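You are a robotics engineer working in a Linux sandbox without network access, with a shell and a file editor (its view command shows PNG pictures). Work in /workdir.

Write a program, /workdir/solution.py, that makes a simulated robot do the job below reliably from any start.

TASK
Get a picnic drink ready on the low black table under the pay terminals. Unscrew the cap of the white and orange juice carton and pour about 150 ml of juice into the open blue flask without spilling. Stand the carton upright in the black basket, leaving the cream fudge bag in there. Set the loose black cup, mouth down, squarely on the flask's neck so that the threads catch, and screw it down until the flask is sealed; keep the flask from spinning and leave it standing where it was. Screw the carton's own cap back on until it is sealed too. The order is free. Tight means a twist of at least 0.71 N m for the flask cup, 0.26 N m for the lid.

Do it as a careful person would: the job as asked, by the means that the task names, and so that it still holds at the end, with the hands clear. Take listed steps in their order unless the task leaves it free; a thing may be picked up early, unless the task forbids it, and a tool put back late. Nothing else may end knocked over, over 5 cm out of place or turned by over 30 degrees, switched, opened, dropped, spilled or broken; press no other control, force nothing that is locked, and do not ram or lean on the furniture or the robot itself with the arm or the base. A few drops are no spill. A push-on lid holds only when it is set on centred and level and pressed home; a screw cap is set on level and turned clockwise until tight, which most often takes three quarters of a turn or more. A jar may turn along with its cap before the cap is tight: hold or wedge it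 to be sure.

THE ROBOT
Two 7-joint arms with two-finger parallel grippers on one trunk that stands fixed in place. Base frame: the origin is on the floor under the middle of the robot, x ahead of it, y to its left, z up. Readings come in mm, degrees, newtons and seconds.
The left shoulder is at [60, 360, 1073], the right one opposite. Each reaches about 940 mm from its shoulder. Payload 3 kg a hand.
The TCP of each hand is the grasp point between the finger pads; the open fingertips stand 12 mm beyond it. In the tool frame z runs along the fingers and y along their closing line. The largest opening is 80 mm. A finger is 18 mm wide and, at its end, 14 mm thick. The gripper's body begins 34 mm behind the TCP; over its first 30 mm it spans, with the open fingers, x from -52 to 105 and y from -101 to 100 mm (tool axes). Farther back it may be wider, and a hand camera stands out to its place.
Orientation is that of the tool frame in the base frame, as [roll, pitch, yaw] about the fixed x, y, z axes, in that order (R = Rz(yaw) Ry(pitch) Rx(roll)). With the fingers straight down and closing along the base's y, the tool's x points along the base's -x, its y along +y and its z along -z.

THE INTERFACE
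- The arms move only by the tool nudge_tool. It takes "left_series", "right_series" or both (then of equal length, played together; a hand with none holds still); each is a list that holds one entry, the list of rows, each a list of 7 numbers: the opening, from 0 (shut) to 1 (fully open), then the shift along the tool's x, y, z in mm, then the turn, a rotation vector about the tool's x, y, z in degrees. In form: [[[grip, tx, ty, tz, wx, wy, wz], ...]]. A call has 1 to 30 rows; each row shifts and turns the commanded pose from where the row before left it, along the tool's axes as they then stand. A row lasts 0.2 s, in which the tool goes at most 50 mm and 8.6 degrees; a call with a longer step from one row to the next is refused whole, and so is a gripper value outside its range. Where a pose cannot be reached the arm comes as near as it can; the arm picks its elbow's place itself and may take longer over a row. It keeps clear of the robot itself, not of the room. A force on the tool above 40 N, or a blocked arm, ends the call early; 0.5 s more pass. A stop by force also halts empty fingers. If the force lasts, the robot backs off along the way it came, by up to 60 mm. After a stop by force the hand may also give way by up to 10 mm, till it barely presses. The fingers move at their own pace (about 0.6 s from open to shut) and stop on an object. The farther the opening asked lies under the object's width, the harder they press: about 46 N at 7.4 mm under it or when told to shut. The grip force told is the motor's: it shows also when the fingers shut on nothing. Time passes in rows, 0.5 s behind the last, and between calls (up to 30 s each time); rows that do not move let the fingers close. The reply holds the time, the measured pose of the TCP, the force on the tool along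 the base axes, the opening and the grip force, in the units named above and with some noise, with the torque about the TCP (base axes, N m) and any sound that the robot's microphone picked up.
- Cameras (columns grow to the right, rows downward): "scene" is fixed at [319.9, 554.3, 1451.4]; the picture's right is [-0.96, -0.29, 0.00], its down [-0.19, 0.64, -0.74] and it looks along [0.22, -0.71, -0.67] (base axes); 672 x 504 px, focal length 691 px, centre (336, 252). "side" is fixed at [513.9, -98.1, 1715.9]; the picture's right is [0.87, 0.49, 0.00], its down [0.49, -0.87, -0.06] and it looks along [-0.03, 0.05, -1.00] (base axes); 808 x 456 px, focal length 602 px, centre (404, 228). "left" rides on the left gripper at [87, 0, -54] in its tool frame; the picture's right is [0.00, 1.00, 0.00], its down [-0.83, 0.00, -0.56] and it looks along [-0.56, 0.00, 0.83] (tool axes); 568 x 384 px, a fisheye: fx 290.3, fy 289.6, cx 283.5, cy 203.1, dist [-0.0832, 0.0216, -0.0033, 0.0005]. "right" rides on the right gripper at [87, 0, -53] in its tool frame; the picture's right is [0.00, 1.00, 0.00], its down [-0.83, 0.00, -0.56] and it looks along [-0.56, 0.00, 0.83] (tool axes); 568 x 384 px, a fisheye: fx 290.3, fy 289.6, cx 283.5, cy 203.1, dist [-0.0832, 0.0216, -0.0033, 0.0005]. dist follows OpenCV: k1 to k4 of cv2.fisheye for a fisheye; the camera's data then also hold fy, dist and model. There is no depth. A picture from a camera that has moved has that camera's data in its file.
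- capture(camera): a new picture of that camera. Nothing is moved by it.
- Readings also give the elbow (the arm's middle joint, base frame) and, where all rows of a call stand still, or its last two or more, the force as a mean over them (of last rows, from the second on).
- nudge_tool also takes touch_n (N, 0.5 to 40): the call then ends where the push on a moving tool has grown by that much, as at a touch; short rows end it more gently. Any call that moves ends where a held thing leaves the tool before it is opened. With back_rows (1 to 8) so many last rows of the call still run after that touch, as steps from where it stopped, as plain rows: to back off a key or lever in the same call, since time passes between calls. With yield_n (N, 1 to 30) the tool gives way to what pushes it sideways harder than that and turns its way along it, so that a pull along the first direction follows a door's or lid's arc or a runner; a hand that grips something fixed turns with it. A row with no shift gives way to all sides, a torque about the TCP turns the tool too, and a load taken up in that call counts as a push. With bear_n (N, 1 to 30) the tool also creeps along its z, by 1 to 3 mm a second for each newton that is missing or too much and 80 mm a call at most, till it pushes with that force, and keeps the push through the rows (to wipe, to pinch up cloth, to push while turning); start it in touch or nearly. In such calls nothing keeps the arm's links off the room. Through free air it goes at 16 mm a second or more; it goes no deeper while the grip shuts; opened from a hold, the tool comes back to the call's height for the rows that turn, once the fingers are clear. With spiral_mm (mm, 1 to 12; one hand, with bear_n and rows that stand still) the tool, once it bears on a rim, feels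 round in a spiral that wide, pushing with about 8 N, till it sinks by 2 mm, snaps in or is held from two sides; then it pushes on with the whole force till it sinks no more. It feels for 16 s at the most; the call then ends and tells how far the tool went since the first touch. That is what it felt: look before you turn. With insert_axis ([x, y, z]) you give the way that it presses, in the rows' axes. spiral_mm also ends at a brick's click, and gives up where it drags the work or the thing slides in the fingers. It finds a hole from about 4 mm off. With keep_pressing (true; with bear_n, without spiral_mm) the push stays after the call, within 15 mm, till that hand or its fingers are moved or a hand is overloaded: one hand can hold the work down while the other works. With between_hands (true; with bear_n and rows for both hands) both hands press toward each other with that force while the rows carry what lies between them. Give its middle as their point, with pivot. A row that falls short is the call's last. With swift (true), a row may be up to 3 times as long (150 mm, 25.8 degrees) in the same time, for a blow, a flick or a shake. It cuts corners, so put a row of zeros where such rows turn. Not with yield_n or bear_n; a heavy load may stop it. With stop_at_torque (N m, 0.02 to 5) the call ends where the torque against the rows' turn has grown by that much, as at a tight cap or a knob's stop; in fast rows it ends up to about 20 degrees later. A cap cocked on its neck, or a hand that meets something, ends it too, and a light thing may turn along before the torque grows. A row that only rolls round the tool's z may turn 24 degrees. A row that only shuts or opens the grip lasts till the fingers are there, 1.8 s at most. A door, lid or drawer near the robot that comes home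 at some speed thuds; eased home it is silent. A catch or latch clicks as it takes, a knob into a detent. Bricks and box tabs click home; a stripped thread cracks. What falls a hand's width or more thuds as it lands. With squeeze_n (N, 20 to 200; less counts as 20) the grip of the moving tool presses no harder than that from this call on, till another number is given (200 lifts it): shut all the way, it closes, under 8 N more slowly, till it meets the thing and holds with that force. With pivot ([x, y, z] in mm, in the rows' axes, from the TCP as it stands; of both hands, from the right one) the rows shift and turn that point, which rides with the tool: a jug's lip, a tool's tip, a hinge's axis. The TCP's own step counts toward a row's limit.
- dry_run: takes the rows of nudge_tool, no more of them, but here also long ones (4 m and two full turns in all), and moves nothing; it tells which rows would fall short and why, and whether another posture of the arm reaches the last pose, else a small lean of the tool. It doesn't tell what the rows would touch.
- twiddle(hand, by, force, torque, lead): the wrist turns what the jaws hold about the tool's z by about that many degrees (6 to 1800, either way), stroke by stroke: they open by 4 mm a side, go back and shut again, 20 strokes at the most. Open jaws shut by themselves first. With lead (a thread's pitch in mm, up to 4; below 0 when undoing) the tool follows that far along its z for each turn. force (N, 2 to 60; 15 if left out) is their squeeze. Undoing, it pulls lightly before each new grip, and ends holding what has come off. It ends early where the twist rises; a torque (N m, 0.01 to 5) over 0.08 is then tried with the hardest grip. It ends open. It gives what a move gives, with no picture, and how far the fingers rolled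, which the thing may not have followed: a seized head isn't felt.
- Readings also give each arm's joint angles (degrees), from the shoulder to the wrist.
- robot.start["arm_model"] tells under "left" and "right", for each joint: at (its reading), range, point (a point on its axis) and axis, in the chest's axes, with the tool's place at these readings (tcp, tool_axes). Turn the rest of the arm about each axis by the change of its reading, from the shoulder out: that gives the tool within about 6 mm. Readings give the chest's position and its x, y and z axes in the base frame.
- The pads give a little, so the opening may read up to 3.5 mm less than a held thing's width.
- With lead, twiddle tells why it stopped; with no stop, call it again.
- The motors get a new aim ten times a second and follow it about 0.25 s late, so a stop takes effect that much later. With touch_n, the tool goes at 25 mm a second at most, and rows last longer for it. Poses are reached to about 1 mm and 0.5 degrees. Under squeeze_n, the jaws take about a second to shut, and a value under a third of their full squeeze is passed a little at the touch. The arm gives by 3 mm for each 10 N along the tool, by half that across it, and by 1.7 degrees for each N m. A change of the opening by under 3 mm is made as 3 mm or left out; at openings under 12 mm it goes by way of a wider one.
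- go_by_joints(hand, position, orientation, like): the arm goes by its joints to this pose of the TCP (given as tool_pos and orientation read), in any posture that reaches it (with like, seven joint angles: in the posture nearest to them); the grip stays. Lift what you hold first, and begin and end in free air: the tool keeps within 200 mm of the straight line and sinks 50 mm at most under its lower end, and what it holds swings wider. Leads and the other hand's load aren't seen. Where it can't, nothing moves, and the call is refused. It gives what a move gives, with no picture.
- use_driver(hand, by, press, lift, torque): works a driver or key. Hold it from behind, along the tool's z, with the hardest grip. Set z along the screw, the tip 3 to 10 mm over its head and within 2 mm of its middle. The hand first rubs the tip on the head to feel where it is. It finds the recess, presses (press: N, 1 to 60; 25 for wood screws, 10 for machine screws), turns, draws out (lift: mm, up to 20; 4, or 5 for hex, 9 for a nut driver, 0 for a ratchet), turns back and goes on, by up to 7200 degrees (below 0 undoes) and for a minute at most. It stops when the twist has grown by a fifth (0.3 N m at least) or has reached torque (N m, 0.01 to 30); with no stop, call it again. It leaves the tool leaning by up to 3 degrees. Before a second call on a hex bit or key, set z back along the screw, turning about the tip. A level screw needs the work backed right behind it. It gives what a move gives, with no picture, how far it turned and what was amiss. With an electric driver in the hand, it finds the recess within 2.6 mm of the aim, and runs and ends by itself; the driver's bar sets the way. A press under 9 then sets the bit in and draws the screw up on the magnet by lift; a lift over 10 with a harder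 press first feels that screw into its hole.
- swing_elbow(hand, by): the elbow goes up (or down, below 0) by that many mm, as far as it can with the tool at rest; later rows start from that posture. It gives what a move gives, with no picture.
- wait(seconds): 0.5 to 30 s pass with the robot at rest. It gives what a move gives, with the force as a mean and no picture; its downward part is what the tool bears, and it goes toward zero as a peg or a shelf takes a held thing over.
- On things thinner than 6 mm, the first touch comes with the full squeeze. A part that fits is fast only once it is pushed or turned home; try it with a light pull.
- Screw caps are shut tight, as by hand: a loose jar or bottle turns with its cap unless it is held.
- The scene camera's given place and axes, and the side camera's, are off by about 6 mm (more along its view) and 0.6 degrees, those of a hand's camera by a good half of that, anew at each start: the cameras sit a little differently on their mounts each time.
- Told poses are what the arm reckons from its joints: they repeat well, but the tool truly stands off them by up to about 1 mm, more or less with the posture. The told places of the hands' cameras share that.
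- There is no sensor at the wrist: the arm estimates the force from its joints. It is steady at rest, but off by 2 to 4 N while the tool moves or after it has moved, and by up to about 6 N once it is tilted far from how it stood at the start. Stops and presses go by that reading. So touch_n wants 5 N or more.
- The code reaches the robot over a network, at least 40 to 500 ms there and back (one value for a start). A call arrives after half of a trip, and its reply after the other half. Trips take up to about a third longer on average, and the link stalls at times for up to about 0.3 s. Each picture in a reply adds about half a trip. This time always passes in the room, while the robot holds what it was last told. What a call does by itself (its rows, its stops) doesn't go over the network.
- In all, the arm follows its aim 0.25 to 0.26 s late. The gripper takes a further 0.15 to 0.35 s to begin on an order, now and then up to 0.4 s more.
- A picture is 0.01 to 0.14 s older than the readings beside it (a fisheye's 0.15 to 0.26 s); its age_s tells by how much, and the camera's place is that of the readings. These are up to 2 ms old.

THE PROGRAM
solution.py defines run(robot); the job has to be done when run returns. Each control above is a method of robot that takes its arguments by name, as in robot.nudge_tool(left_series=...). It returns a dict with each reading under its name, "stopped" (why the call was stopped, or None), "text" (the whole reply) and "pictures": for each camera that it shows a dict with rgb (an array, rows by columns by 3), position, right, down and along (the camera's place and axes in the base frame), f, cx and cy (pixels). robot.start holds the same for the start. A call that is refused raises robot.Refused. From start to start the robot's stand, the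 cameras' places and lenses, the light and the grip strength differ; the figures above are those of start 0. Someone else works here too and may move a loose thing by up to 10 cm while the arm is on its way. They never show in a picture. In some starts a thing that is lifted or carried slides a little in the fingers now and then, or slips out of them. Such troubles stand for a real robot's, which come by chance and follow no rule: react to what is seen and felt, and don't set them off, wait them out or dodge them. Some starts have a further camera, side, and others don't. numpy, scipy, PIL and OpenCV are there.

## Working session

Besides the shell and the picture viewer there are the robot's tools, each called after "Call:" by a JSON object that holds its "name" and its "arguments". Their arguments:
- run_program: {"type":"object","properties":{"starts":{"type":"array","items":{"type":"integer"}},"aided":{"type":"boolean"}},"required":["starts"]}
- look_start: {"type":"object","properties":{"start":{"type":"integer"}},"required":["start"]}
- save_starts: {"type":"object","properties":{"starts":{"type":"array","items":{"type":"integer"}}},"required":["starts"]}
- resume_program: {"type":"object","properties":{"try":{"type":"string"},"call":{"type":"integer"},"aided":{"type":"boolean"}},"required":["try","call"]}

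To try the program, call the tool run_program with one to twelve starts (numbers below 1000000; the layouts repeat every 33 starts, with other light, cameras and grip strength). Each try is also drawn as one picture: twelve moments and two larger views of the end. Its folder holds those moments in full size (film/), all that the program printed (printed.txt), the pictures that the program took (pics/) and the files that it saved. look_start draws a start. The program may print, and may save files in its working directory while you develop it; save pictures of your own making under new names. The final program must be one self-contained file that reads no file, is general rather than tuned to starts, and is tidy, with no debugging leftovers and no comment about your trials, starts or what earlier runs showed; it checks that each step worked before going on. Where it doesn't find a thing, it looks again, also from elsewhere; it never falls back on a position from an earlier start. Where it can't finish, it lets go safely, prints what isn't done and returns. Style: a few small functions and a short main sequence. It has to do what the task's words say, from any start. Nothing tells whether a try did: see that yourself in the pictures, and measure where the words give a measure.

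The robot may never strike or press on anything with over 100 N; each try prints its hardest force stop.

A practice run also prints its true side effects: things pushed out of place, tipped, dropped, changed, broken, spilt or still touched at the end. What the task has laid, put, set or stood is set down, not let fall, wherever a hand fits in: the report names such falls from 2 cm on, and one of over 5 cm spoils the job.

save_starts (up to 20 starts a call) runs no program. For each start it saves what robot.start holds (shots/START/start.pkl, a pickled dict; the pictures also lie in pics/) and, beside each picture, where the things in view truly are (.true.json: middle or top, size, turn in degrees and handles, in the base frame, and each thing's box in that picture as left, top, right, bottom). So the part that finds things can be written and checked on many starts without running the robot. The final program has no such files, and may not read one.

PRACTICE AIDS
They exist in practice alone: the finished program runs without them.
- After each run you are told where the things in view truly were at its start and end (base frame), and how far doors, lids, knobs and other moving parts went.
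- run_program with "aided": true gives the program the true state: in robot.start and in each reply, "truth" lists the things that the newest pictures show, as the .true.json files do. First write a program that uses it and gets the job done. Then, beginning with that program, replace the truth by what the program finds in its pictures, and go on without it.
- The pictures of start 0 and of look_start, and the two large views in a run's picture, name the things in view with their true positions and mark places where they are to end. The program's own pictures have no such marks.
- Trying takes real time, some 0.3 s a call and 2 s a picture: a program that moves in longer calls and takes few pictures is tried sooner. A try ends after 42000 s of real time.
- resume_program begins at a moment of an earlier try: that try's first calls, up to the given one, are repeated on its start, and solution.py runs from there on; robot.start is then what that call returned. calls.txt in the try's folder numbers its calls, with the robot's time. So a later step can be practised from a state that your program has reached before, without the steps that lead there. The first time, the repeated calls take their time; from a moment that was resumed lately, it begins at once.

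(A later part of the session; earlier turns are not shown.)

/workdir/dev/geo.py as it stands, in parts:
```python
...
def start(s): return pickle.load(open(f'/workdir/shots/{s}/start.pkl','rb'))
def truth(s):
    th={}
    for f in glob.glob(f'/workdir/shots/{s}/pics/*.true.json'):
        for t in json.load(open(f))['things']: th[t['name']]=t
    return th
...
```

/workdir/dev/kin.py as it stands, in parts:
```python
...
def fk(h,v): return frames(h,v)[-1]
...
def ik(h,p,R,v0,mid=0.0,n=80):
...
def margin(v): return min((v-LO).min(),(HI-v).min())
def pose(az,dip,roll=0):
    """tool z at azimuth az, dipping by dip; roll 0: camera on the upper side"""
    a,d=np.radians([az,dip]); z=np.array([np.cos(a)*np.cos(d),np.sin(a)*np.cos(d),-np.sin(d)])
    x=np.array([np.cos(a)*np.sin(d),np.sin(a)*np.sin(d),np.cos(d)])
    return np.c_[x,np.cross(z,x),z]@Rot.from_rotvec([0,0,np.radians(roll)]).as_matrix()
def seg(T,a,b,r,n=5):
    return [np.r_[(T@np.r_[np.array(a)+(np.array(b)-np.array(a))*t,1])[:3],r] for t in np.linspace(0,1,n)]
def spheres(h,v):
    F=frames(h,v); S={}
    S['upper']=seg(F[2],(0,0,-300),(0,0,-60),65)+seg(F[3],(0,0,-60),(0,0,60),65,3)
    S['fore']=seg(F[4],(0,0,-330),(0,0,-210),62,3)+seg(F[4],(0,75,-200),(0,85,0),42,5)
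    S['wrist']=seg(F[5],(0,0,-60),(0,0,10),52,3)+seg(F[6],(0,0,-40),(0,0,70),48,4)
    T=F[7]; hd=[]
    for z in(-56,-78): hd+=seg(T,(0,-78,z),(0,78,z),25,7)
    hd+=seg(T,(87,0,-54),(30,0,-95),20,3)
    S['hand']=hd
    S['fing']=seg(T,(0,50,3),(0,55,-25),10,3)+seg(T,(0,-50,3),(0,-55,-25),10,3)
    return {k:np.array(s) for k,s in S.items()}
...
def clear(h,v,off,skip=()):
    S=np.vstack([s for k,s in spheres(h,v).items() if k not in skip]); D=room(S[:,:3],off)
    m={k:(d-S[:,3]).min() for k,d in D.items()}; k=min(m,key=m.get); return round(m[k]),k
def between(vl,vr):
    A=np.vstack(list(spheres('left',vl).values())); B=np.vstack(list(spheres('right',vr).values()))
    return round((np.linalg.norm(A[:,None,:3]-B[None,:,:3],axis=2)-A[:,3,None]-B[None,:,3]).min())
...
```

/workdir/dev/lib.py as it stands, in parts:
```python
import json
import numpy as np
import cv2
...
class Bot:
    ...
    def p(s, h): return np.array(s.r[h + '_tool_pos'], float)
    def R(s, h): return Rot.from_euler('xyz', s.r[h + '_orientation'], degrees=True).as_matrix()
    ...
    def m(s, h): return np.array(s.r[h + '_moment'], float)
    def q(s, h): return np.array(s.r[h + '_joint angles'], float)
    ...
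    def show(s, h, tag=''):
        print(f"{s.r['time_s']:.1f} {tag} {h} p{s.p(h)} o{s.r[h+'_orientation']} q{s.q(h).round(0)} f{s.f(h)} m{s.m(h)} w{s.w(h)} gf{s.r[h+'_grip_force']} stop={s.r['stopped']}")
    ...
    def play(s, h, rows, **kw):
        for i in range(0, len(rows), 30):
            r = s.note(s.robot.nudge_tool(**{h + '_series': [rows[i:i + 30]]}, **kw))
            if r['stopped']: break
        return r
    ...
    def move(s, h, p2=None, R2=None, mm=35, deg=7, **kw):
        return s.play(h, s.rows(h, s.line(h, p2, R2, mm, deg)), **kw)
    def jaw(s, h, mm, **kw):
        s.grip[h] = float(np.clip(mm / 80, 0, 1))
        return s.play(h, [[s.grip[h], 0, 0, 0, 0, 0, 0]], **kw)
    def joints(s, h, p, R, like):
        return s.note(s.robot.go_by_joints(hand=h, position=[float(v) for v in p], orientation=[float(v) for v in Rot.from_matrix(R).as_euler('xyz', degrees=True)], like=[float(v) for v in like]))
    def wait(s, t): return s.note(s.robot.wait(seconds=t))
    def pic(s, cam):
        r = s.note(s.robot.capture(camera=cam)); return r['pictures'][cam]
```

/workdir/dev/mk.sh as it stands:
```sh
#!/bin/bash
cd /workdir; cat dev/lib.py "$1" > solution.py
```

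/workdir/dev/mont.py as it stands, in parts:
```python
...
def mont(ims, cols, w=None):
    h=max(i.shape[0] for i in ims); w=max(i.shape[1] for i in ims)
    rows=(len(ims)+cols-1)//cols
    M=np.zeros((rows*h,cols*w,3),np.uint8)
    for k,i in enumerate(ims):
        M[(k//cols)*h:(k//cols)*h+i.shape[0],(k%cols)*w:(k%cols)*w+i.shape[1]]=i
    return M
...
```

View /workdir/dev/m1.png

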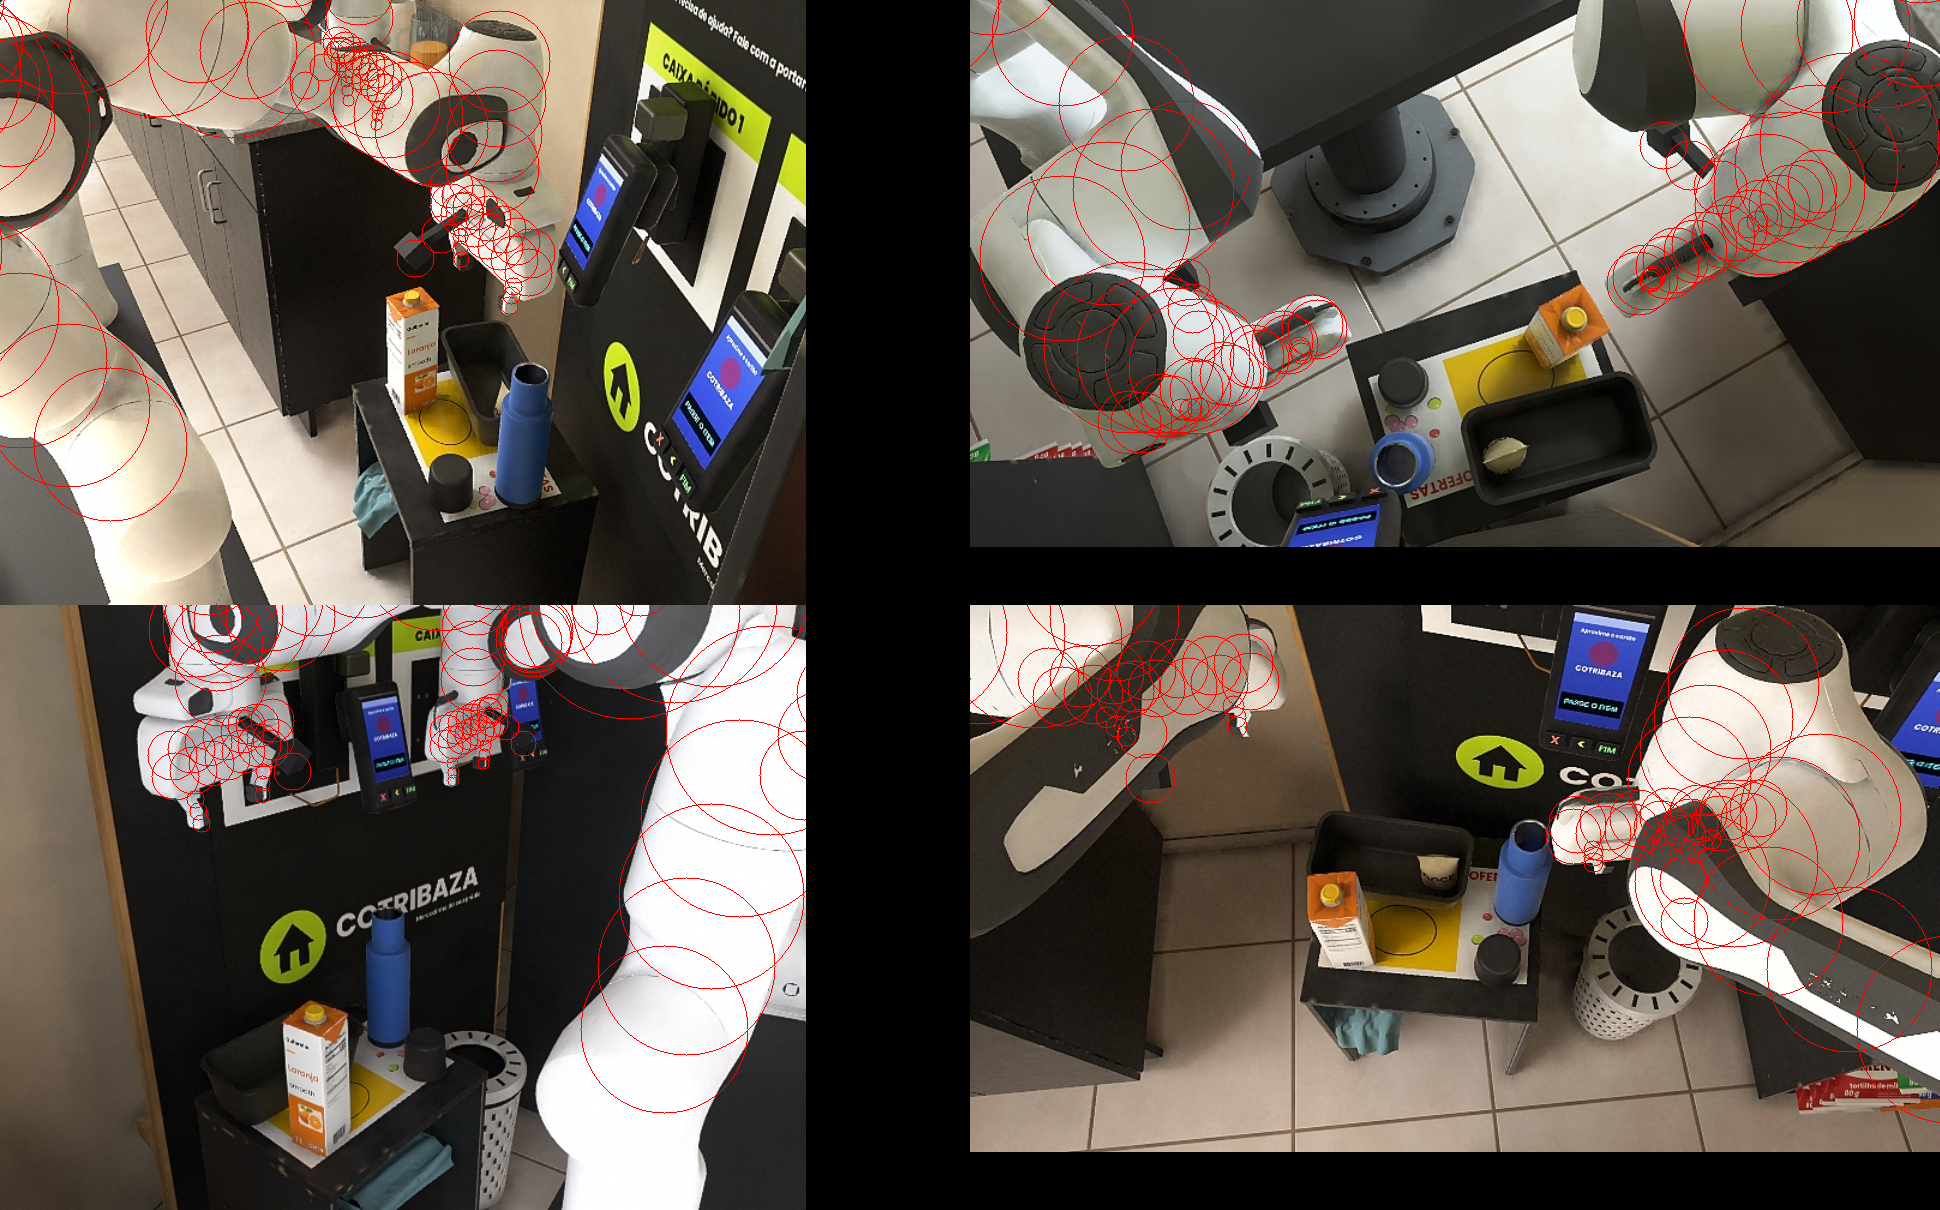

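```bash
cd /workdir; python3 - <<'E'
import re
s=open('dev/kin.py').read()
s=s.replace("seg(F[6],(0,0,-40),(0,0,70),48,4)","seg(F[6],(0,0,-45),(0,0,70),50,4)+seg(F[7],(-30,25,-125),(-50,45,-125),28,2)+seg(F[7],(-30,-25,-125),(-50,-45,-125),28,2)")
open('dev/kin.py','w').write(s)
s=open('dev/lib.py').read()
s=s.replace("            if r['stopped']: break","            extra = [l for l in r['text'].split('\\n') if not l.startswith(('left_', 'right_', 'chest', 'time_s')) and 'joints allow' not in l]\n            if extra: print('   >>', ' / '.join(extra))\n            if r['stopped']: break")
s=s.replace("import json\n","import json, warnings\nwarnings.simplefilter('ignore')\n")
s=s.replace("    def wait(s, t)","    def mf(s, h): return np.array(s.r[h + '_mean force'], float)\n    def wait(s, t)")
open('dev/lib.py','w').write(s)
E
cat > dev/e2.py <<'E'

def run(robot):
    b = Bot(robot)
    def rep(tag):
        b.wait(2); print(tag, b.r['time_s'], 'L', b.mf('left'), b.m('left'), b.p('left'), 'R', b.mf('right'), b.m('right'), b.p('right'))
    rep('start'); rep('start')
    b.move('right', [420, -250, 1000]); rep('right moved'); rep('rest')
    for i in range(4):
        b.move('left', b.p('left') + [0, 20, -10]); rep('left moved')
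    for i in range(3):
        b.play('left', [[1, 0, 0, 0, 0, 0, 0]] * 3); rep('left still rows')
    for i in range(3):
        b.play('left', [[1, 0, 0, 0, 0, 0, 1]] * 3); rep('left roll 3')
    for i in range(3):
        b.play('left', [[1, 0, 0, 0, 0, 0, 0.1]] * 10); rep('left roll 1 slow')
    for i in range(2):
        b.jaw('left', 40 + 20 * i); rep('left jaw')
    for i in range(3):
        b.wait(25); rep('long wait')
    b.pic('left'); rep('pic')
    b.joints('left', b.p('left') + [-30, 0, 0], b.R('left'), b.q('left')); rep('joints')
    b.joints('left', b.p('left') + [-30, 0, 0], b.R('left'), b.q('left')); rep('joints')
E
dev/mk.sh dev/e2.py
```

```text
(no output)
```

Call:
{"name": "run_program", "arguments": {"starts": [1]}}

```text
start 1: the program ran to its end; ended at 172 s after 47 calls; force stops 0; side effects: none; picture: runs/004_start1/film.png
truly, at the start (base frame, mm): juice carton middle [570.0, 180.0, 672.0], turned 180.0 degrees; vacuum flask middle [619.0, -95.0, 682.0], turned -180.0 degrees; black plastic basket top [693.0, 106.0, 558.0], turned -101.0 degrees; left terminal finish key middle [616.0, -161.0, 1010.0], slid to -0.0 (shut 0.0, open 3.0); left terminal remove key middle [625.0, -133.0, 1010.0], slid to -0.0 (shut 0.0, open 3.0); left terminal cancel key middle [634.0, -106.0, 1010.0], slid to -0.0 (shut 0.0, open 3.0); right terminal cancel key middle [531.0, -419.0, 1010.0], slid to -0.0 (shut 0.0, open 3.0); right terminal remove key middle [522.0, -447.0, 1010.0], slid to -0.0 (shut 0.0, open 3.0); right terminal finish key middle [513.0, -474.0, 1010.0], slid to -0.0 (shut 0.0, open 3.0); lid middle [570.0, 180.0, 787.0], turned 180.0 degrees
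truly, at the end (base frame, mm): juice carton middle [570.0, 180.0, 672.0], turned 180.0 degrees; vacuum flask middle [619.0, -95.0, 682.0], turned -180.0 degrees; black plastic basket top [693.0, 106.0, 558.0], turned -101.0 degrees; right terminal cancel key middle [531.0, -419.0, 1010.0], slid to -0.0 (shut 0.0, open 3.0); left terminal finish key middle [616.0, -161.0, 1010.0], slid to -0.0 (shut 0.0, open 3.0); left terminal remove key middle [625.0, -133.0, 1010.0], slid to -0.0 (shut 0.0, open 3.0); right terminal finish key middle [513.0, -474.0, 1010.0], slid to -0.0 (shut 0.0, open 3.0); left terminal cancel key middle [634.0, -106.0, 1010.0], slid to -0.0 (shut 0.0, open 3.0); lid middle [570.0, 180.0, 787.0], turned 180.0 degrees
truly, parts that move: left terminal finish key slides from 0 (shut) to 3 (open) mm: -0 at the start, -0 to -0 on the way, -0 at the end; left terminal remove key slides from 0 (shut) to 3 (open) mm: -0 at the start, -0 to -0 on the way, -0 at the end; left terminal cancel key slides from 0 (shut) to 3 (open) mm: -0 at the start, -0 to -0 on the way, -0 at the end; right terminal cancel key slides from 0 (shut) to 3 (open) mm: -0 at the start, -0 to -0 on the way, -0 at the end; right terminal remove key slides from 0 (shut) to 3 (open) mm: -0 at the start, -0 to -0 on the way, -0 at the end; right terminal finish key slides from 0 (shut) to 3 (open) mm: -0 at the start, -0 to -0 on the way, -0 at the end
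] R [0.02 0.4  0.51] [-0.07 -0.08  0.12] [ 419.6 -249.9  999.8]
left still rows 31.0 L [-0.58  0.47  2.19] [ 0.06 -0.21 -0.01] [ 592.   333.8 1094.2] R [-0.01  0.4   0.57] [-0.07 -0.1   0.13] [ 419.5 -250.   999.8]
left still rows 35.0 L [-0.62  0.51  2.19] [ 0.08 -0.22 -0.01] [ 592.   333.8 1094.1] R [-0.03  0.4   0.55] [-0.07 -0.1   0.12] [ 419.5 -249.9  999.8]
left still rows 39.1 L [-0.71  0.48  2.22] [ 0.08 -0.21 -0.01] [ 592.   333.8 1094.2] R [-0.01  0.4   0.65] [-0.08 -0.09  0.13] [ 419.6 -250.   999.8]
left roll 3 43.1 L [0.42 0.22 1.77] [ 0.06 -0.08 -0.04] [ 592.4  334.1 1094.4] R [-0.03  0.36  0.72] [-0.08 -0.08  0.12] [ 419.6 -249.9  999.8]
left roll 3 47.2 L [-1.03  0.79  0.73] [-0.1  -0.12 -0.02] [ 592.4  334.1 1094.4] R [0.   0.41 0.74] [-0.07 -0.1   0.13] [ 419.6 -249.9  999.8]
left roll 3 51.2 L [-0.54  0.63  1.04] [-0.08  0.01  0.05] [ 592.4  334.1 1094.5] R [0.03 0.4  0.73] [-0.07 -0.1   0.14] [ 419.6 -249.9  999.8]
left roll 1 slow 56.7 L [-0.92  0.    0.46] [-0.02 -0.14  0.01] [ 592.4  334.1 1094.4] R [0.05 0.36 0.67] [-0.08 -0.09  0.14] [ 419.6 -249.9  999.8]
left roll 1 slow 62.1 L [-0.43 -0.07  0.92] [-0.02 -0.08  0.06] [ 592.4  334.1 1094.4] R [0.04 0.34 0.71] [-0.07 -0.09  0.14] [ 419.6 -249.9  999.8]
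left roll 1 slow 67.6 L [0.4  0.49 1.08] [-0.01  0.02  0.1 ] [ 592.4  334.1 1094.4] R [0.01 0.32 0.61] [-0.07 -0.08  0.13] [ 419.6 -249.9  999.8]
left jaw 71.6 L [0.4  0.48 1.1 ] [-0.02  0.01  0.1 ] [ 592.4  334.1 1094.4] R [-0.04  0.28  0.68] [-0.05 -0.09  0.14] [ 419.6 -249.9  999.8]
left jaw 75.7 L [0.37 0.57 1.12] [-0.02  0.    0.11] [ 592.4  334.1 1094.4] R [-0.04  0.34  0.71] [-0.06 -0.07  0.14] [ 419.6 -249.9  999.8]
long wait 104.1 L [0.29 0.5  1.16] [-0.01  0.    0.1 ] [ 592.4  334.1 1094.4] R [0.04 0.44 0.8 ] [-0.08 -0.05  0.14] [ 419.6 -249.9  999.8]
long wait 132.6 L [0.44 0.41 1.11] [-0.02  0.02  0.09] [ 592.4  334.1 1094.4] R [0.01 0.29 0.83] [-0.06 -0.08  0.15] [ 419.6 -249.9  999.8]
long wait 161.0 L [0.48 0.26 1.25] [0.02 0.02 0.09] [ 592.4  334.1 1094.4] R [0.11 0.34 0.78] [-0.06 -0.07  0.16] [ 419.6 -249.9  999.8]
pic 164.1 L [0.5  0.21 1.21] [0.02 0.01 0.1 ] [ 592.4  334.1 1094.4] R [0.15 0.36 0.77] [-0.07 -0.06  0.14] [ 419.6 -249.9  999.8]
joints 167.9 L [-0.65 -1.16  1.16] [ 0.27 -0.2   0.  ] [ 562.   334.2 1094.1] R [0.08 0.32 0.87] [-0.06  0.01  0.06] [ 419.7 -250.   999.8]
joints 171.7 L [-1.22 -0.98  2.77] [ 0.15 -0.18 -0.04] [ 531.9  333.9 1093.7] R [0.44 0.14 0.97] [0.05 0.04 0.13] [ 419.6 -250.1  999.8]
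```

```bash
cd /workdir; head -10 runs/004_start1/printed.txt
```

```text
start 2.6 L [0.   0.02 0.01] [-0.01  0.01  0.  ] [ 592.3  253.8 1134.2] R [-0.02  0.01 -0.01] [0. 0. 0.] [ 456.2 -163.9 1061.9]
start 5.4 L [0.01 0.03 0.04] [-0.01  0.   -0.01] [ 592.3  253.8 1134.2] R [ 0.   -0.01  0.  ] [0. 0. 0.] [ 456.2 -163.9 1061.9]
right moved 9.6 L [-0.05  1.12  0.96] [-0.12 -0.11 -0.09] [ 592.3  253.8 1134.2] R [-0.02  0.21  1.1 ] [-0.02 -0.05  0.19] [ 419.5 -249.9  999.8]
rest 12.3 L [-0.02  1.12  0.94] [-0.12 -0.09 -0.1 ] [ 592.3  253.8 1134.2] R [0.   0.2  1.08] [-0.02 -0.03  0.19] [ 419.5 -249.9  999.8]
left moved 16.0 L [0.36 0.82 1.54] [-0.04 -0.09 -0.05] [ 592.   273.7 1124.2] R [-0.33  0.22  0.8 ] [ 0.01 -0.01  0.12] [ 419.5 -250.   999.8]
left moved 19.6 L [-0.96 -0.65  1.67] [ 0.13 -0.16 -0.05] [ 592.3  293.4 1114.2] R [-0.17  0.7   0.6 ] [-0.08  0.    0.  ] [ 419.6 -250.   999.8]
left moved 23.3 L [0.19 0.29 1.58] [ 0.02 -0.14 -0.09] [ 592.1  313.9 1103.9] R [-0.19  0.68  0.66] [-0.06 -0.03  0.03] [ 419.5 -250.   999.8]
left moved 26.9 L [-0.58  0.5   2.13] [ 0.08 -0.21 -0.01] [ 592.   333.8 1094.1] R [0.02 0.4  0.51] [-0.07 -0.08  0.12] [ 419.6 -249.9  999.8]
left still rows 31.0 L [-0.58  0.47  2.19] [ 0.06 -0.21 -0.01] [ 592.   333.8 1094.2] R [-0.01  0.4   0.57] [-0.07 -0.1   0.13] [ 419.5 -250.   999.8]
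left still rows 35.0 L [-0.62  0.51  2.19] [ 0.08 -0.22 -0.01] [ 592.   333.8 1094.1] R [-0.03  0.4   0.55] [-0.07 -0.1   0.12] [ 419.5 -249.9  999.8]
```

```bash
cd /workdir; cat > dev/t5.py <<'E'
import sys; sys.path.insert(0,'dev')
from geo import *; from mont import mont
ims=[]
for s,c in [(1,'left'),(7,'right'),(12,'left'),(20,'right')]:
    p=start(s)['pictures'][c]; im=p['rgb'][:,:,::-1]
    im=np.hstack([im[255:384,70:215],im[255:384,360:505]])
    im=cv2.resize(im,None,fx=3,fy=3,interpolation=cv2.INTER_CUBIC); ims.append((255*(im/255.)**0.7).astype(np.uint8))
cv2.imwrite('dev/m1.png',mont(ims,2))
from scipy.spatial.transform import Rotation as Rot
for s in range(0,33,4):
    d=start(s)
    for h in('left','right'):
        R=Rot.from_euler('xyz',d[h+'_orientation'],degrees=True).as_matrix(); p=d['pictures'][h]
        print(s,h,(R.T@(p['position']-np.array(d[h+'_tool_pos']))).round(1),(R.T@p['along']).round(3),p['f'],p['cx'],p['cy'],end=' | ')
    print()
E
python3 dev/t5.py
```

```text
0 left [ 86.8  -1.9 -53.9] [-0.562  0.001  0.827] 290.3 283.5 203.1 | 0 right [ 86.7   0.8 -52.9] [-0.563 -0.     0.827] 290.3 283.5 203.1 | 
4 left [ 86.8  -1.9 -53.9] [-0.563  0.001  0.826] 290.3 283.5 203.1 | 4 right [ 86.4   0.8 -52.9] [-0.564  0.001  0.826] 290.3 283.5 203.1 | 
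8 left [ 86.8  -2.  -53.9] [-0.562 -0.001  0.827] 290.3 283.5 203.1 | 8 right [ 86.3   0.9 -53.1] [-0.562 -0.002  0.827] 290.3 283.5 203.1 | 
12 left [ 86.4  -1.9 -54.1] [-0.56  -0.     0.829] 290.3 283.5 203.1 | 12 right [ 86.3   1.  -52.9] [-0.56  -0.001  0.829] 290.3 283.5 203.1 | 
16 left [ 86.6  -1.8 -53.8] [-0.562 -0.001  0.827] 290.3 283.5 203.1 | 16 right [ 86.    0.8 -52.8] [-0.562 -0.001  0.827] 290.3 283.5 203.1 | 
20 left [ 86.6  -1.8 -53.9] [-0.562  0.     0.827] 290.3 283.5 203.1 | 20 right [ 86.5   0.8 -52.9] [-0.562  0.     0.827] 290.3 283.5 203.1 | 
24 left [ 86.6  -1.8 -53.9] [-0.563 -0.     0.827] 290.3 283.5 203.1 | 24 right [ 86.4   0.9 -53. ] [-0.562  0.     0.827] 290.3 283.5 203.1 | 
28 left [ 86.8  -1.7 -54. ] [-0.563 -0.     0.827] 290.3 283.5 203.1 | 28 right [ 86.9   0.9 -52.6] [-0.563 -0.     0.826] 290.3 283.5 203.1 | 
32 left [ 86.7  -1.7 -53.7] [-0.563  0.001  0.826] 290.3 283.5 203.1 | 32 right [ 89.    0.7 -50.6] [-0.563  0.002  0.826] 290.3 283.5 203.1 | 
```

View /workdir/dev/m1.png

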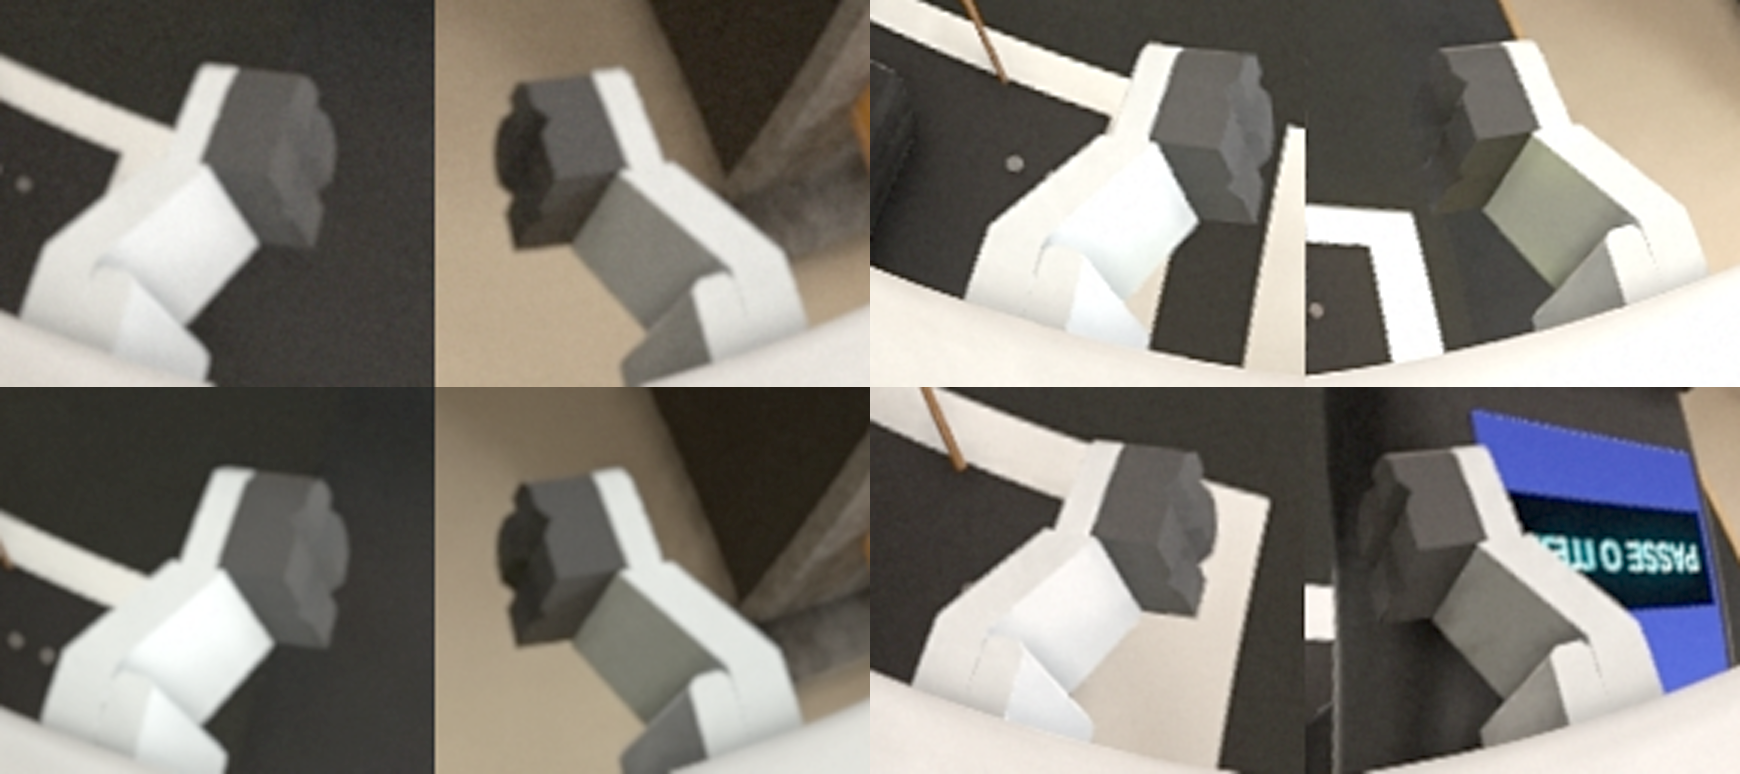

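```bash
cd /workdir; cat > dev/sim.py <<'E'
import sys; sys.path.insert(0,'/workdir/dev')
from kin import *
np.set_printoptions(precision=0,suppress=True,linewidth=170)
UP=np.array([0,0,1.])
def rot(axis,deg): return Rot.from_rotvec(np.radians(deg)*np.asarray(axis,float)).as_matrix()
class Sim:
    def __init__(s,off,ql=(18,-8,5,122,1,65,23),qr=(16,-21,7,145,3,55,21),quiet=False):
        s.off=off; s.q={'left':np.array(ql,float),'right':np.array(qr,float)}; s.quiet=quiet; s.log=[]
    def T(s,h): return fk(h,s.q[h])
    def rep(s,tag,h,qs,e=0):
        c=min(clear(h,v,s.off) for v in qs); m=min(margin(v) for v in qs)
        o='right' if h=='left' else 'left'
        bt=min(between(*((v,s.q[o]) if h=='left' else (s.q[o],v))) for v in qs)
        s.q[h]=qs[-1]; s.log.append((tag,c,m,bt,e))
        if not s.quiet: print(f'{tag:14s}{h[0]} {qs[-1]} m{m:.0f} {c} arms{bt}'+(f' ERR{e:.0f}' if e>1 else ''))
    def joints(s,tag,h,p,R,like):
        v,e=ik(h,np.array(p,float),R,like); v0=s.q[h]
        s.rep(tag,h,[v0+(v-v0)*t for t in np.linspace(0,1,16)],e)
    def path(s,tag,h,P):
        v=s.q[h]; qs=[]; E=0
        for p,R in P:
            v,e=ik(h,p,R,v); qs.append(v); E=max(E,e)
        s.rep(tag,h,qs,E)
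    def move(s,tag,h,p=None,R=None):
        T=s.T(h); p0,R0=T[:3,3],T[:3,:3]; p=p0 if p is None else np.array(p,float); R=R0 if R is None else R
        w=Rot.from_matrix(R@R0.T).as_rotvec(); n=int(max(np.linalg.norm(p-p0)/25,np.degrees(np.linalg.norm(w))/6,1))+1
        s.path(tag,h,[(p0+(p-p0)*k/n,Rot.from_rotvec(w*k/n).as_matrix()@R0) for k in range(1,n+1)])
E
cat > dev/s1.py <<'E'
from sim import *
for off in (0,100):
    print('--- off',off); s=Sim(off); o=np.array([0,off,0]); C=np.array([570,80,0.])+o; F=np.array([619,-195,0.])+o
    s.move('back','right',[400,-250,1050]); s.move('back','left',[420,300,1050])
    s.joints('entry','left',[520,200,880],pose(0,0),[50,25,-15,155,-130,85,10])
    s.move('pre','left',C+[-75,0,880]); s.move('pre','left',C+[-75,0,690]); s.move('grasp','left',C+[-4,0,690])
    s.joints('entry','right',[470,-120,950],pose(130,90),[25,10,10,140,0,45,-60])
    s.move('overcap','right',C+[0,0,900]); s.move('cap','right',C+[0,0,790])
    s.move('turn','right',None,pose(190,90)); s.move('turn','right',None,pose(70,90))
    s.move('lift','right',C+[0,0,850]); s.move('aside','right',C+[-40,-140,850]); s.move('down','right',C+[-40,-140,570]); s.move('up','right',C+[-40,-140,900])
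    s.move('back','right',[430,-200,950])
    s.joints('entry','right',[480,-270,850],pose(55,0),[25,25,-15,150,135,90,15])
    R=pose(55,0); s.move('preflask','right',F+[0,0,785]-80*R[:,2]); s.move('flask','right',F+[0,0,785]-7*R[:,2])
    Rl=pose(-15,0); s.move('lift','left',C+[-4,0,790]); 
    lip=F+[0,0,850]; P=[]
    for t in range(0,111,6):
        Rt=Rl@rot(UP,t); P.append((lip+ (40+t*0)*0*UP-100*Rt[:,0]-4*Rt[:,2]-max(0,50-t)*2*Rl[:,1],Rt))
    s.move('topour','left',*P[0]); s.path('pour','left',P); s.path('unpour','left',P[::-1])
    s.move('back','left',C+[-4,0,790],pose(0,0)); s.move('down','left',C+[-4,0,690])
    s.move('up','left',C+[-4,0,800]); s.move('basket','left',o+[700,50,800],pose(-15,0)); s.move('basket','left',o+[700,50,692]); s.move('out','left',o+[620,70,692]); s.move('out','left',o+[600,70,850])
    s.move('body','right',F+[0,0,680]-7*R[:,2])
E
cd dev; python3 s1.py
```

```text
--- off 0
back          r [ 14. -34.   3. 154.   2.  58.  16.] m20 (137, 'termL') arms192
back          l [ 13. -32.  -3. 153.  -1.  58.  11.] m21 (268, 'cab') arms246
entry         l [  52.   21.  -18.  155. -145.   82.    2.] m19 (106, 'robot') arms238
pre           l [  59.   24.   -8.  146. -128.   81.   -6.] m20 (96, 'robot') arms163
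pre           l [  57.   59.   -5.  125. -125.   89.    6.] m30 (-7, 'robot') arms146
grasp         l [  53.   61.   -9.  117. -131.   83.    3.] m33 (17, 'robot') arms152
entry         r [ 26.  -2.   4. 141.   0.  41.  80.] m20 (97, 'termL') arms33
overcap       r [35. 33.  7. 98. -5. 50. 94.] m25 (98, 'termL') arms-2
cap           r [36. 44.  6. 97. -6. 39. 95.] m24 (170, 'termL') arms-22
turn          r [ 26.  46.  17.  96. -19.  41.  42.] m30 (160, 'termL') arms-20
turn          r [ 85.  65. -56.  93.  61.  58. 119.] m0 (161, 'termL') arms-103
lift          r [ 90.  62. -63.  94.  61.  64. 119.] m0 (172, 'termL') arms-95
aside         r [ 98.  53. -69. 121.  63.  56. 103.] m3 (65, 'termL') arms-72
down          r [ 79.  81. -42.  99.  86.  41.  96.] m17 (1, 'table') arms-95
up            r [102.  49. -75. 121.  58.  59. 106.] m13 (25, 'table') arms-94
back          r [ 131.   45. -105.  150.   53.   59.   95.] m15 (50, 'termL') arms-26
entry         r [ 16.  30. -27. 153. 117. 102.   6.] m21 (59, 'termR') arms58
preflask      r [ 14.  46. -21. 133. 126. 101.  11.] m25 (18, 'termR') arms197
flask         r [ 18.  47. -17. 127. 132.  94.  14.] m32 (32, 'termR') arms172
lift          l [  55.   44.  -11.  129. -133.   79.   -0.] m31 (64, 'robot') arms149
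topour        l [  53.   62.   -9.   95. -143.   66.   -8.] m21 (81, 'robot') arms3
pour          l [  74.   50.  -33.  104. -135.   51. -111.] m21 (63, 'termL') arms3
unpour        l [  53.   62.   -9.   95. -143.   66.   -8.] m21 (63, 'termL') arms3
back          l [  55.   44.  -11.  129. -133.   79.   -0.] m22 (74, 'robot') arms11
down          l [  53.   61.   -8.  117. -131.   83.    3.] m32 (59, 'table') arms149
up            l [  55.   42.  -11.  130. -133.   79.   -1.] m31 (64, 'robot') arms149
basket        l [  47.   52.  -17.  109. -157.   66.    5.] m7 (99, 'robot') arms129
basket        l [  45.   68.  -14.   97. -155.   70.    6.] m7 (58, 'table') arms132
out           l [  49.   63.  -13.  114. -152.   81.    8.] m9 (58, 'table') arms156
out           l [  54.   35.  -18.  132. -155.   73.    4.] m9 (81, 'table') arms149
body          r [ 15.  64. -14. 114. 135.  97.  11.] m29 (64, 'table') arms170
--- off 100
back          r [ 14. -34.   3. 154.   2.  58.  16.] m20 (136, 'termL') arms192
back          l [ 13. -32.  -3. 153.  -1.  58.  11.] m21 (216, 'termL') arms246
entry         l [  52.   21.  -18.  155. -145.   82.    2.] m19 (106, 'robot') arms238
pre           l [  54.   20.  -15.  157. -140.   84.    1.] m17 (96, 'robot') arms224
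pre           l [  52.   59.   -7.  135. -132.   94.   14.] m19 (-7, 'robot') arms176
grasp         l [  48.   60.  -12.  127. -139.   88.   12.] m25 (17, 'robot') arms179
entry         r [ 26.  -2.   4. 141.   0.  41.  80.] m20 (66, 'termL') arms66
overcap       r [ 41.  46.   8.  76.  -7.  59. 100.] m19 (62, 'termL') arms-28
cap           r [ 42.  56.   7.  74.  -7.  50. 100.] m19 (162, 'termL') arms-63
turn          r [ 34.  58.  17.  74. -19.  51.  46.] m24 (155, 'termL') arms-61
turn          r [ 88.  92. -82.  69.  89.  82. 119.] m0 (156, 'termL') arms-85 ERR34
lift          r [ 89.  88. -85.  71.  87.  86. 119.] m0 (175, 'termL') arms-61
aside         r [105.  86. -86. 106.  88.  85.  99.] m4 (61, 'termL') arms-73
down          r [ 92.  99. -60.  86.  98.  59. 102.] m0 (1, 'table') arms-97
up            r [105.  75. -85. 106.  77.  81. 101.] m2 (25, 'table') arms-97
back          r [ 122.   71. -102.  147.   70.   81.   75.] m21 (36, 'termL') arms-98
entry         r [ 16.  30. -27. 153. 117. 102.   6.] m21 (20, 'termR') arms10
preflask      r [ 21.  44. -14. 133. 136.  94.   9.] m23 (6, 'termR') arms196
flask         r [ 24.  46. -10. 124. 142.  87.  12.] m22 (21, 'termR') arms171
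lift          l [  51.   42.  -16.  139. -142.   83.    8.] m22 (64, 'robot') arms149
topour        l [  51.   56.  -13.  109. -150.   72.    2.] m14 (81, 'robot') arms3
pour          l [  78.   46.  -40.  118. -145.   55.  -98.] m14 (63, 'termL') arms3
unpour        l [  51.   56.  -12.  109. -150.   72.    2.] m14 (63, 'termL') arms3
back          l [  50.   42.  -16.  139. -142.   83.    8.] m15 (74, 'robot') arms11
down          l [  48.   60.  -12.  127. -139.   88.   12.] m23 (59, 'table') arms149
up            l [  51.   40.  -16.  140. -142.   83.    8.] m22 (64, 'robot') arms149
basket        l [  49.   51.  -27.  118. -164.   71.   16.] m0 (99, 'robot') arms129
basket        l [  45.   68.  -22.  106. -160.   75.   16.] m1 (58, 'table') arms132
out           l [  49.   64.  -20.  122. -157.   86.   18.] m5 (58, 'table') arms148
out           l [  56.   35.  -30.  141. -164.   78.   14.] m0 (81, 'table') arms149
body          r [ 23.  64.  -9. 112. 144.  91.   9.] m20 (55, 'termR') arms170
```

```bash
cd /workdir; cat > dev/s1.py <<'E'
from sim import *
for off in (0,100):
    print('--- off',off); s=Sim(off); o=np.array([0,off,0]); C=np.array([570,80,0.])+o; F=np.array([619,-195,0.])+o
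    s.move('back','right',[400,-250,1050]); s.move('back','left',[420,300,1050])
    s.joints('entry','left',[500,200,900],pose(-90,0),[0,25,0,135,95,95,15])
    s.move('pre','left',C+[0,75,880]); s.move('pre','left',C+[0,75,690]); s.move('grasp','left',C+[0,4,690])
    s.joints('entry','right',[470,-120,950],pose(220,90),[25,10,10,140,0,45,-20])
    s.move('overcap','right',C+[0,0,900]); s.move('cap','right',C+[0,0,790])
    s.move('turn','right',None,pose(300,90)); s.move('turn','right',None,pose(180,90))
    s.move('lift','right',C+[0,0,880]); s.move('back','right',[430,-300,950])
    Rl=pose(-80,0); s.move('lift','left',C+[0,4,790]); 
    lip=F+[0,0,850]; P=[]
    for t in range(0,111,6):
        Rt=Rl@rot(UP,-t); P.append((lip-100*Rt[:,0]-4*Rt[:,2]+max(0,50-t)*2*Rl[:,1],Rt))
    s.move('topour','left',*P[0]); s.path('pour','left',P); s.path('unpour','left',P[::-1])
    s.move('back','left',C+[0,4,790],pose(-90,0)); s.move('down','left',C+[0,4,690])
    s.move('up','left',C+[0,4,800]); s.move('basket','left',o+[700,50,800],pose(-103,0)); s.move('basket','left',o+[700,50,692]); s.move('out','left',o+[715,120,692]); s.move('out','left',o+[600,150,850])
E
cd dev; python3 s1.py
```

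```text
--- off 0
back          r [ 14. -34.   3. 154.   2.  58.  16.] m20 (137, 'termL') arms192
back          l [ 13. -32.  -3. 153.  -1.  58.  11.] m21 (268, 'cab') arms246
entry         l [ -2.  26.  -5. 135.  85.  94.  18.] m21 (83, 'cab') arms344
pre           l [  1.  35.  -1. 122.  90.  91.  23.] m42 (94, 'cab') arms378
pre           l [  1.  65.  -1. 102.  91.  91.  13.] m34 (117, 'table') arms380
grasp         l [  5.  66.   3. 100.  95.  86.  14.] m33 (70, 'table') arms351
entry         r [ 23.  -2.   7. 141.   0.  41. -10.] m20 (81, 'termL') arms250
overcap       r [32. 33. 10. 98. -7. 50.  5.] m37 (73, 'termL') arms81
cap           r [33. 44.  8. 97. -9. 40.  6.] m55 (168, 'termL') arms9
turn          r [ 20.  47.  23.  96. -25.  42. -64.] m52 (155, 'termL') arms14
turn          r [40. 44.  1. 97. -1. 39. 41.] m52 (156, 'termL') arms-17
lift          r [40. 35.  1. 98. -1. 47. 41.] m57 (167, 'termL') arms3
back          r [ 21. -19. -13. 159.  -6.  40.  14.] m15 (66, 'termL') arms79
lift          l [  5.  50.   4. 113.  96.  85.  17.] m37 (92, 'table') arms348
topour        l [ 25.  64.  19.  94. 128.  62.   6.] m35 (116, 'table') arms136
pour          l [  7.  53.  41. 103. 123.  47. 113.] m6 (74, 'termL') arms81
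unpour        l [ 25.  64.  19.  94. 129.  62.   7.] m6 (74, 'termL') arms81
back          l [  5.  50.   4. 113.  96.  85.  17.] m37 (119, 'table') arms151
down          l [  5.  66.   3. 100.  95.  86.  14.] m33 (70, 'table') arms359
up            l [  4.  48.   4. 114.  96.  85.  18.] m37 (89, 'table') arms342
basket        l [ 7. 70.  2. 69. 85. 92. 41.] m29 (78, 'wall') arms345
basket        l [ 7. 92.  2. 46. 84. 92. 43.] m7 (70, 'table') arms388
out           l [ 2. 96.  0. 38. 82. 98. 46.] m3 (80, 'wall') arms404
out           l [  2.  48.  -3. 104.  80.  98.  28.] m14 (109, 'wall') arms393
--- off 100
back          r [ 14. -34.   3. 154.   2.  58.  16.] m20 (136, 'termL') arms192
back          l [ 13. -32.  -3. 153.  -1.  58.  11.] m21 (216, 'termL') arms246
entry         l [ -2.  26.  -5. 135.  85.  94.  18.] m21 (183, 'cab') arms344
pre           l [ -6.  37.  -7. 119.  81.  98.  23.] m43 (128, 'cab') arms408
pre           l [-7. 66. -5. 99. 82. 97. 14.] m33 (117, 'table') arms427
grasp         l [ -3.  65.  -1. 101.  87.  92.  13.] m33 (70, 'table') arms399
entry         r [ 23.  -2.   7. 141.   0.  41. -10.] m20 (57, 'termL') arms293
overcap       r [39. 46. 11. 75. -9. 59. 11.] m37 (46, 'termL') arms59
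cap           r [ 40.  56.   9.  74. -10.  50.  12.] m43 (161, 'termL') arms9
turn          r [ 30.  59.  23.  73. -25.  53. -62.] m40 (152, 'termL') arms14
turn          r [45. 56.  2. 74. -3. 50. 48.] m40 (152, 'termL') arms-17
lift          r [45. 47.  3. 76. -2. 57. 48.] m45 (167, 'termL') arms3
back          r [ 20. -19. -12. 159.  -6.  40.  14.] m15 (51, 'termL') arms72
lift          l [ -2.  49.  -1. 114.  87.  92.  17.] m38 (92, 'table') arms431
topour        l [ 16.  58.  17. 108. 123.  69.   5.] m41 (116, 'table') arms206
pour          l [ -0.  43.  36. 118. 120.  57. 116.] m3 (74, 'termL') arms140
unpour        l [ 16.  58.  17. 108. 123.  69.   5.] m3 (74, 'termL') arms140
back          l [ -3.  49.  -1. 114.  87.  92.  17.] m43 (119, 'table') arms222
down          l [ -3.  65.  -1. 101.  87.  91.  13.] m34 (70, 'table') arms441
up            l [ -3.  48.  -1. 115.  87.  92.  18.] m37 (89, 'table') arms426
basket        l [-0. 69.  0. 72. 80. 98. 39.] m30 (78, 'wall') arms428
basket        l [-1. 89.  0. 50. 79. 99. 40.] m10 (70, 'table') arms437
out           l [ -7.  99.  -1.  31.  77. 105.  47.] m0 (80, 'wall') arms449 ERR6
out           l [ -5.  49.  -7. 101.  73. 105.  27.] m13 (107, 'wall') arms469
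```

```bash
cd /workdir/dev; python3 - <<'E'
from kin import *
np.set_printoptions(precision=0,suppress=True)
A=spheres('left',[5,66,3,100,95,86,14]); B=spheres('right',[40,44,1,97,-1,39,41])
for ka,a in A.items():
    for kb,b in B.items():
        d=np.linalg.norm(a[:,None,:3]-b[None,:,:3],axis=2)-a[:,3,None]-b[None,:,3]; i,j=np.unravel_index(d.argmin(),d.shape)
        if d.min()<70: print(ka,kb,round(d.min()),a[i],b[j])
E
```

```text
hand hand 25 [571. 139. 776.  20.] [568. 133. 846.  25.]
hand fing -16 [571. 139. 776.  20.] [568. 131. 787.  10.]
```

```bash
cd /workdir; cat >> dev/lib.py <<'E'
    def extra(s, r):
        e = [l for l in r['text'].split('\n') if not l.startswith(('left_', 'right_', 'chest', 'time_s')) and 'joints allow' not in l]
        if e: print('   >>', ' / '.join(e))
    def tr(s, *names):
        for n in names: print('   T', {k: v for k, v in s.truth.get(n, {}).items() if k not in ('box', 'size')})
E
cat > dev/e3.py <<'E'

def run(robot):
    b = Bot(robot)
    C = np.array(b.truth['juice carton']['centre']) * [1, 1, 0]
    b.move('right', [400, -250, 1050]); b.move('left', [420, 300, 1050])
    b.joints('left', [500, 200, 900], pose(-90, 0), [-2, 26, -5, 135, 85, 94, 18]); b.show('left')
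    b.pic('left')
    b.move('left', C + [0, 85, 880]); b.move('left', C + [0, 85, 685]); b.show('left')
    b.pic('left'); b.tr('juice carton')
    C = np.array(b.truth['juice carton']['centre']) * [1, 1, 0]
    b.move('left', C + [0, 60, 685]); b.move('left', C + [0, 4, 685], mm=15); b.show('left')
    b.jaw('left', 0, squeeze_n=25); b.wait(1); b.show('left', 'closed'); b.pic('left')
    b.jaw('right', 40)
    b.joints('right', [470, -120, 950], pose(220, 90), [23, -2, 7, 141, 0, 41, -10]); b.show('right')
    b.pic('right'); b.tr('juice carton', 'lid')
    L = np.array(b.truth['lid']['centre'])
    b.move('right', L + [0, 0, 100]); b.pic('right')
    b.move('right', L + [0, 0, 30]); b.pic('right'); b.show('right')
    b.move('right', L + [0, 0, 6], mm=5, touch_n=8); b.show('right'); b.pic('right')
    b.jaw('right', 0); b.wait(1); b.show('right', 'closed'); b.show('left'); b.pic('right')
    for i in range(8):
        b.play('right', [[0, 0, 0, 0, 0, 0, -5]] * 3); b.show('right', 'turn'); b.show('left'); b.tr('lid')
    b.pic('right')
E
dev/mk.sh dev/e3.py
```

```text
(no output)
```

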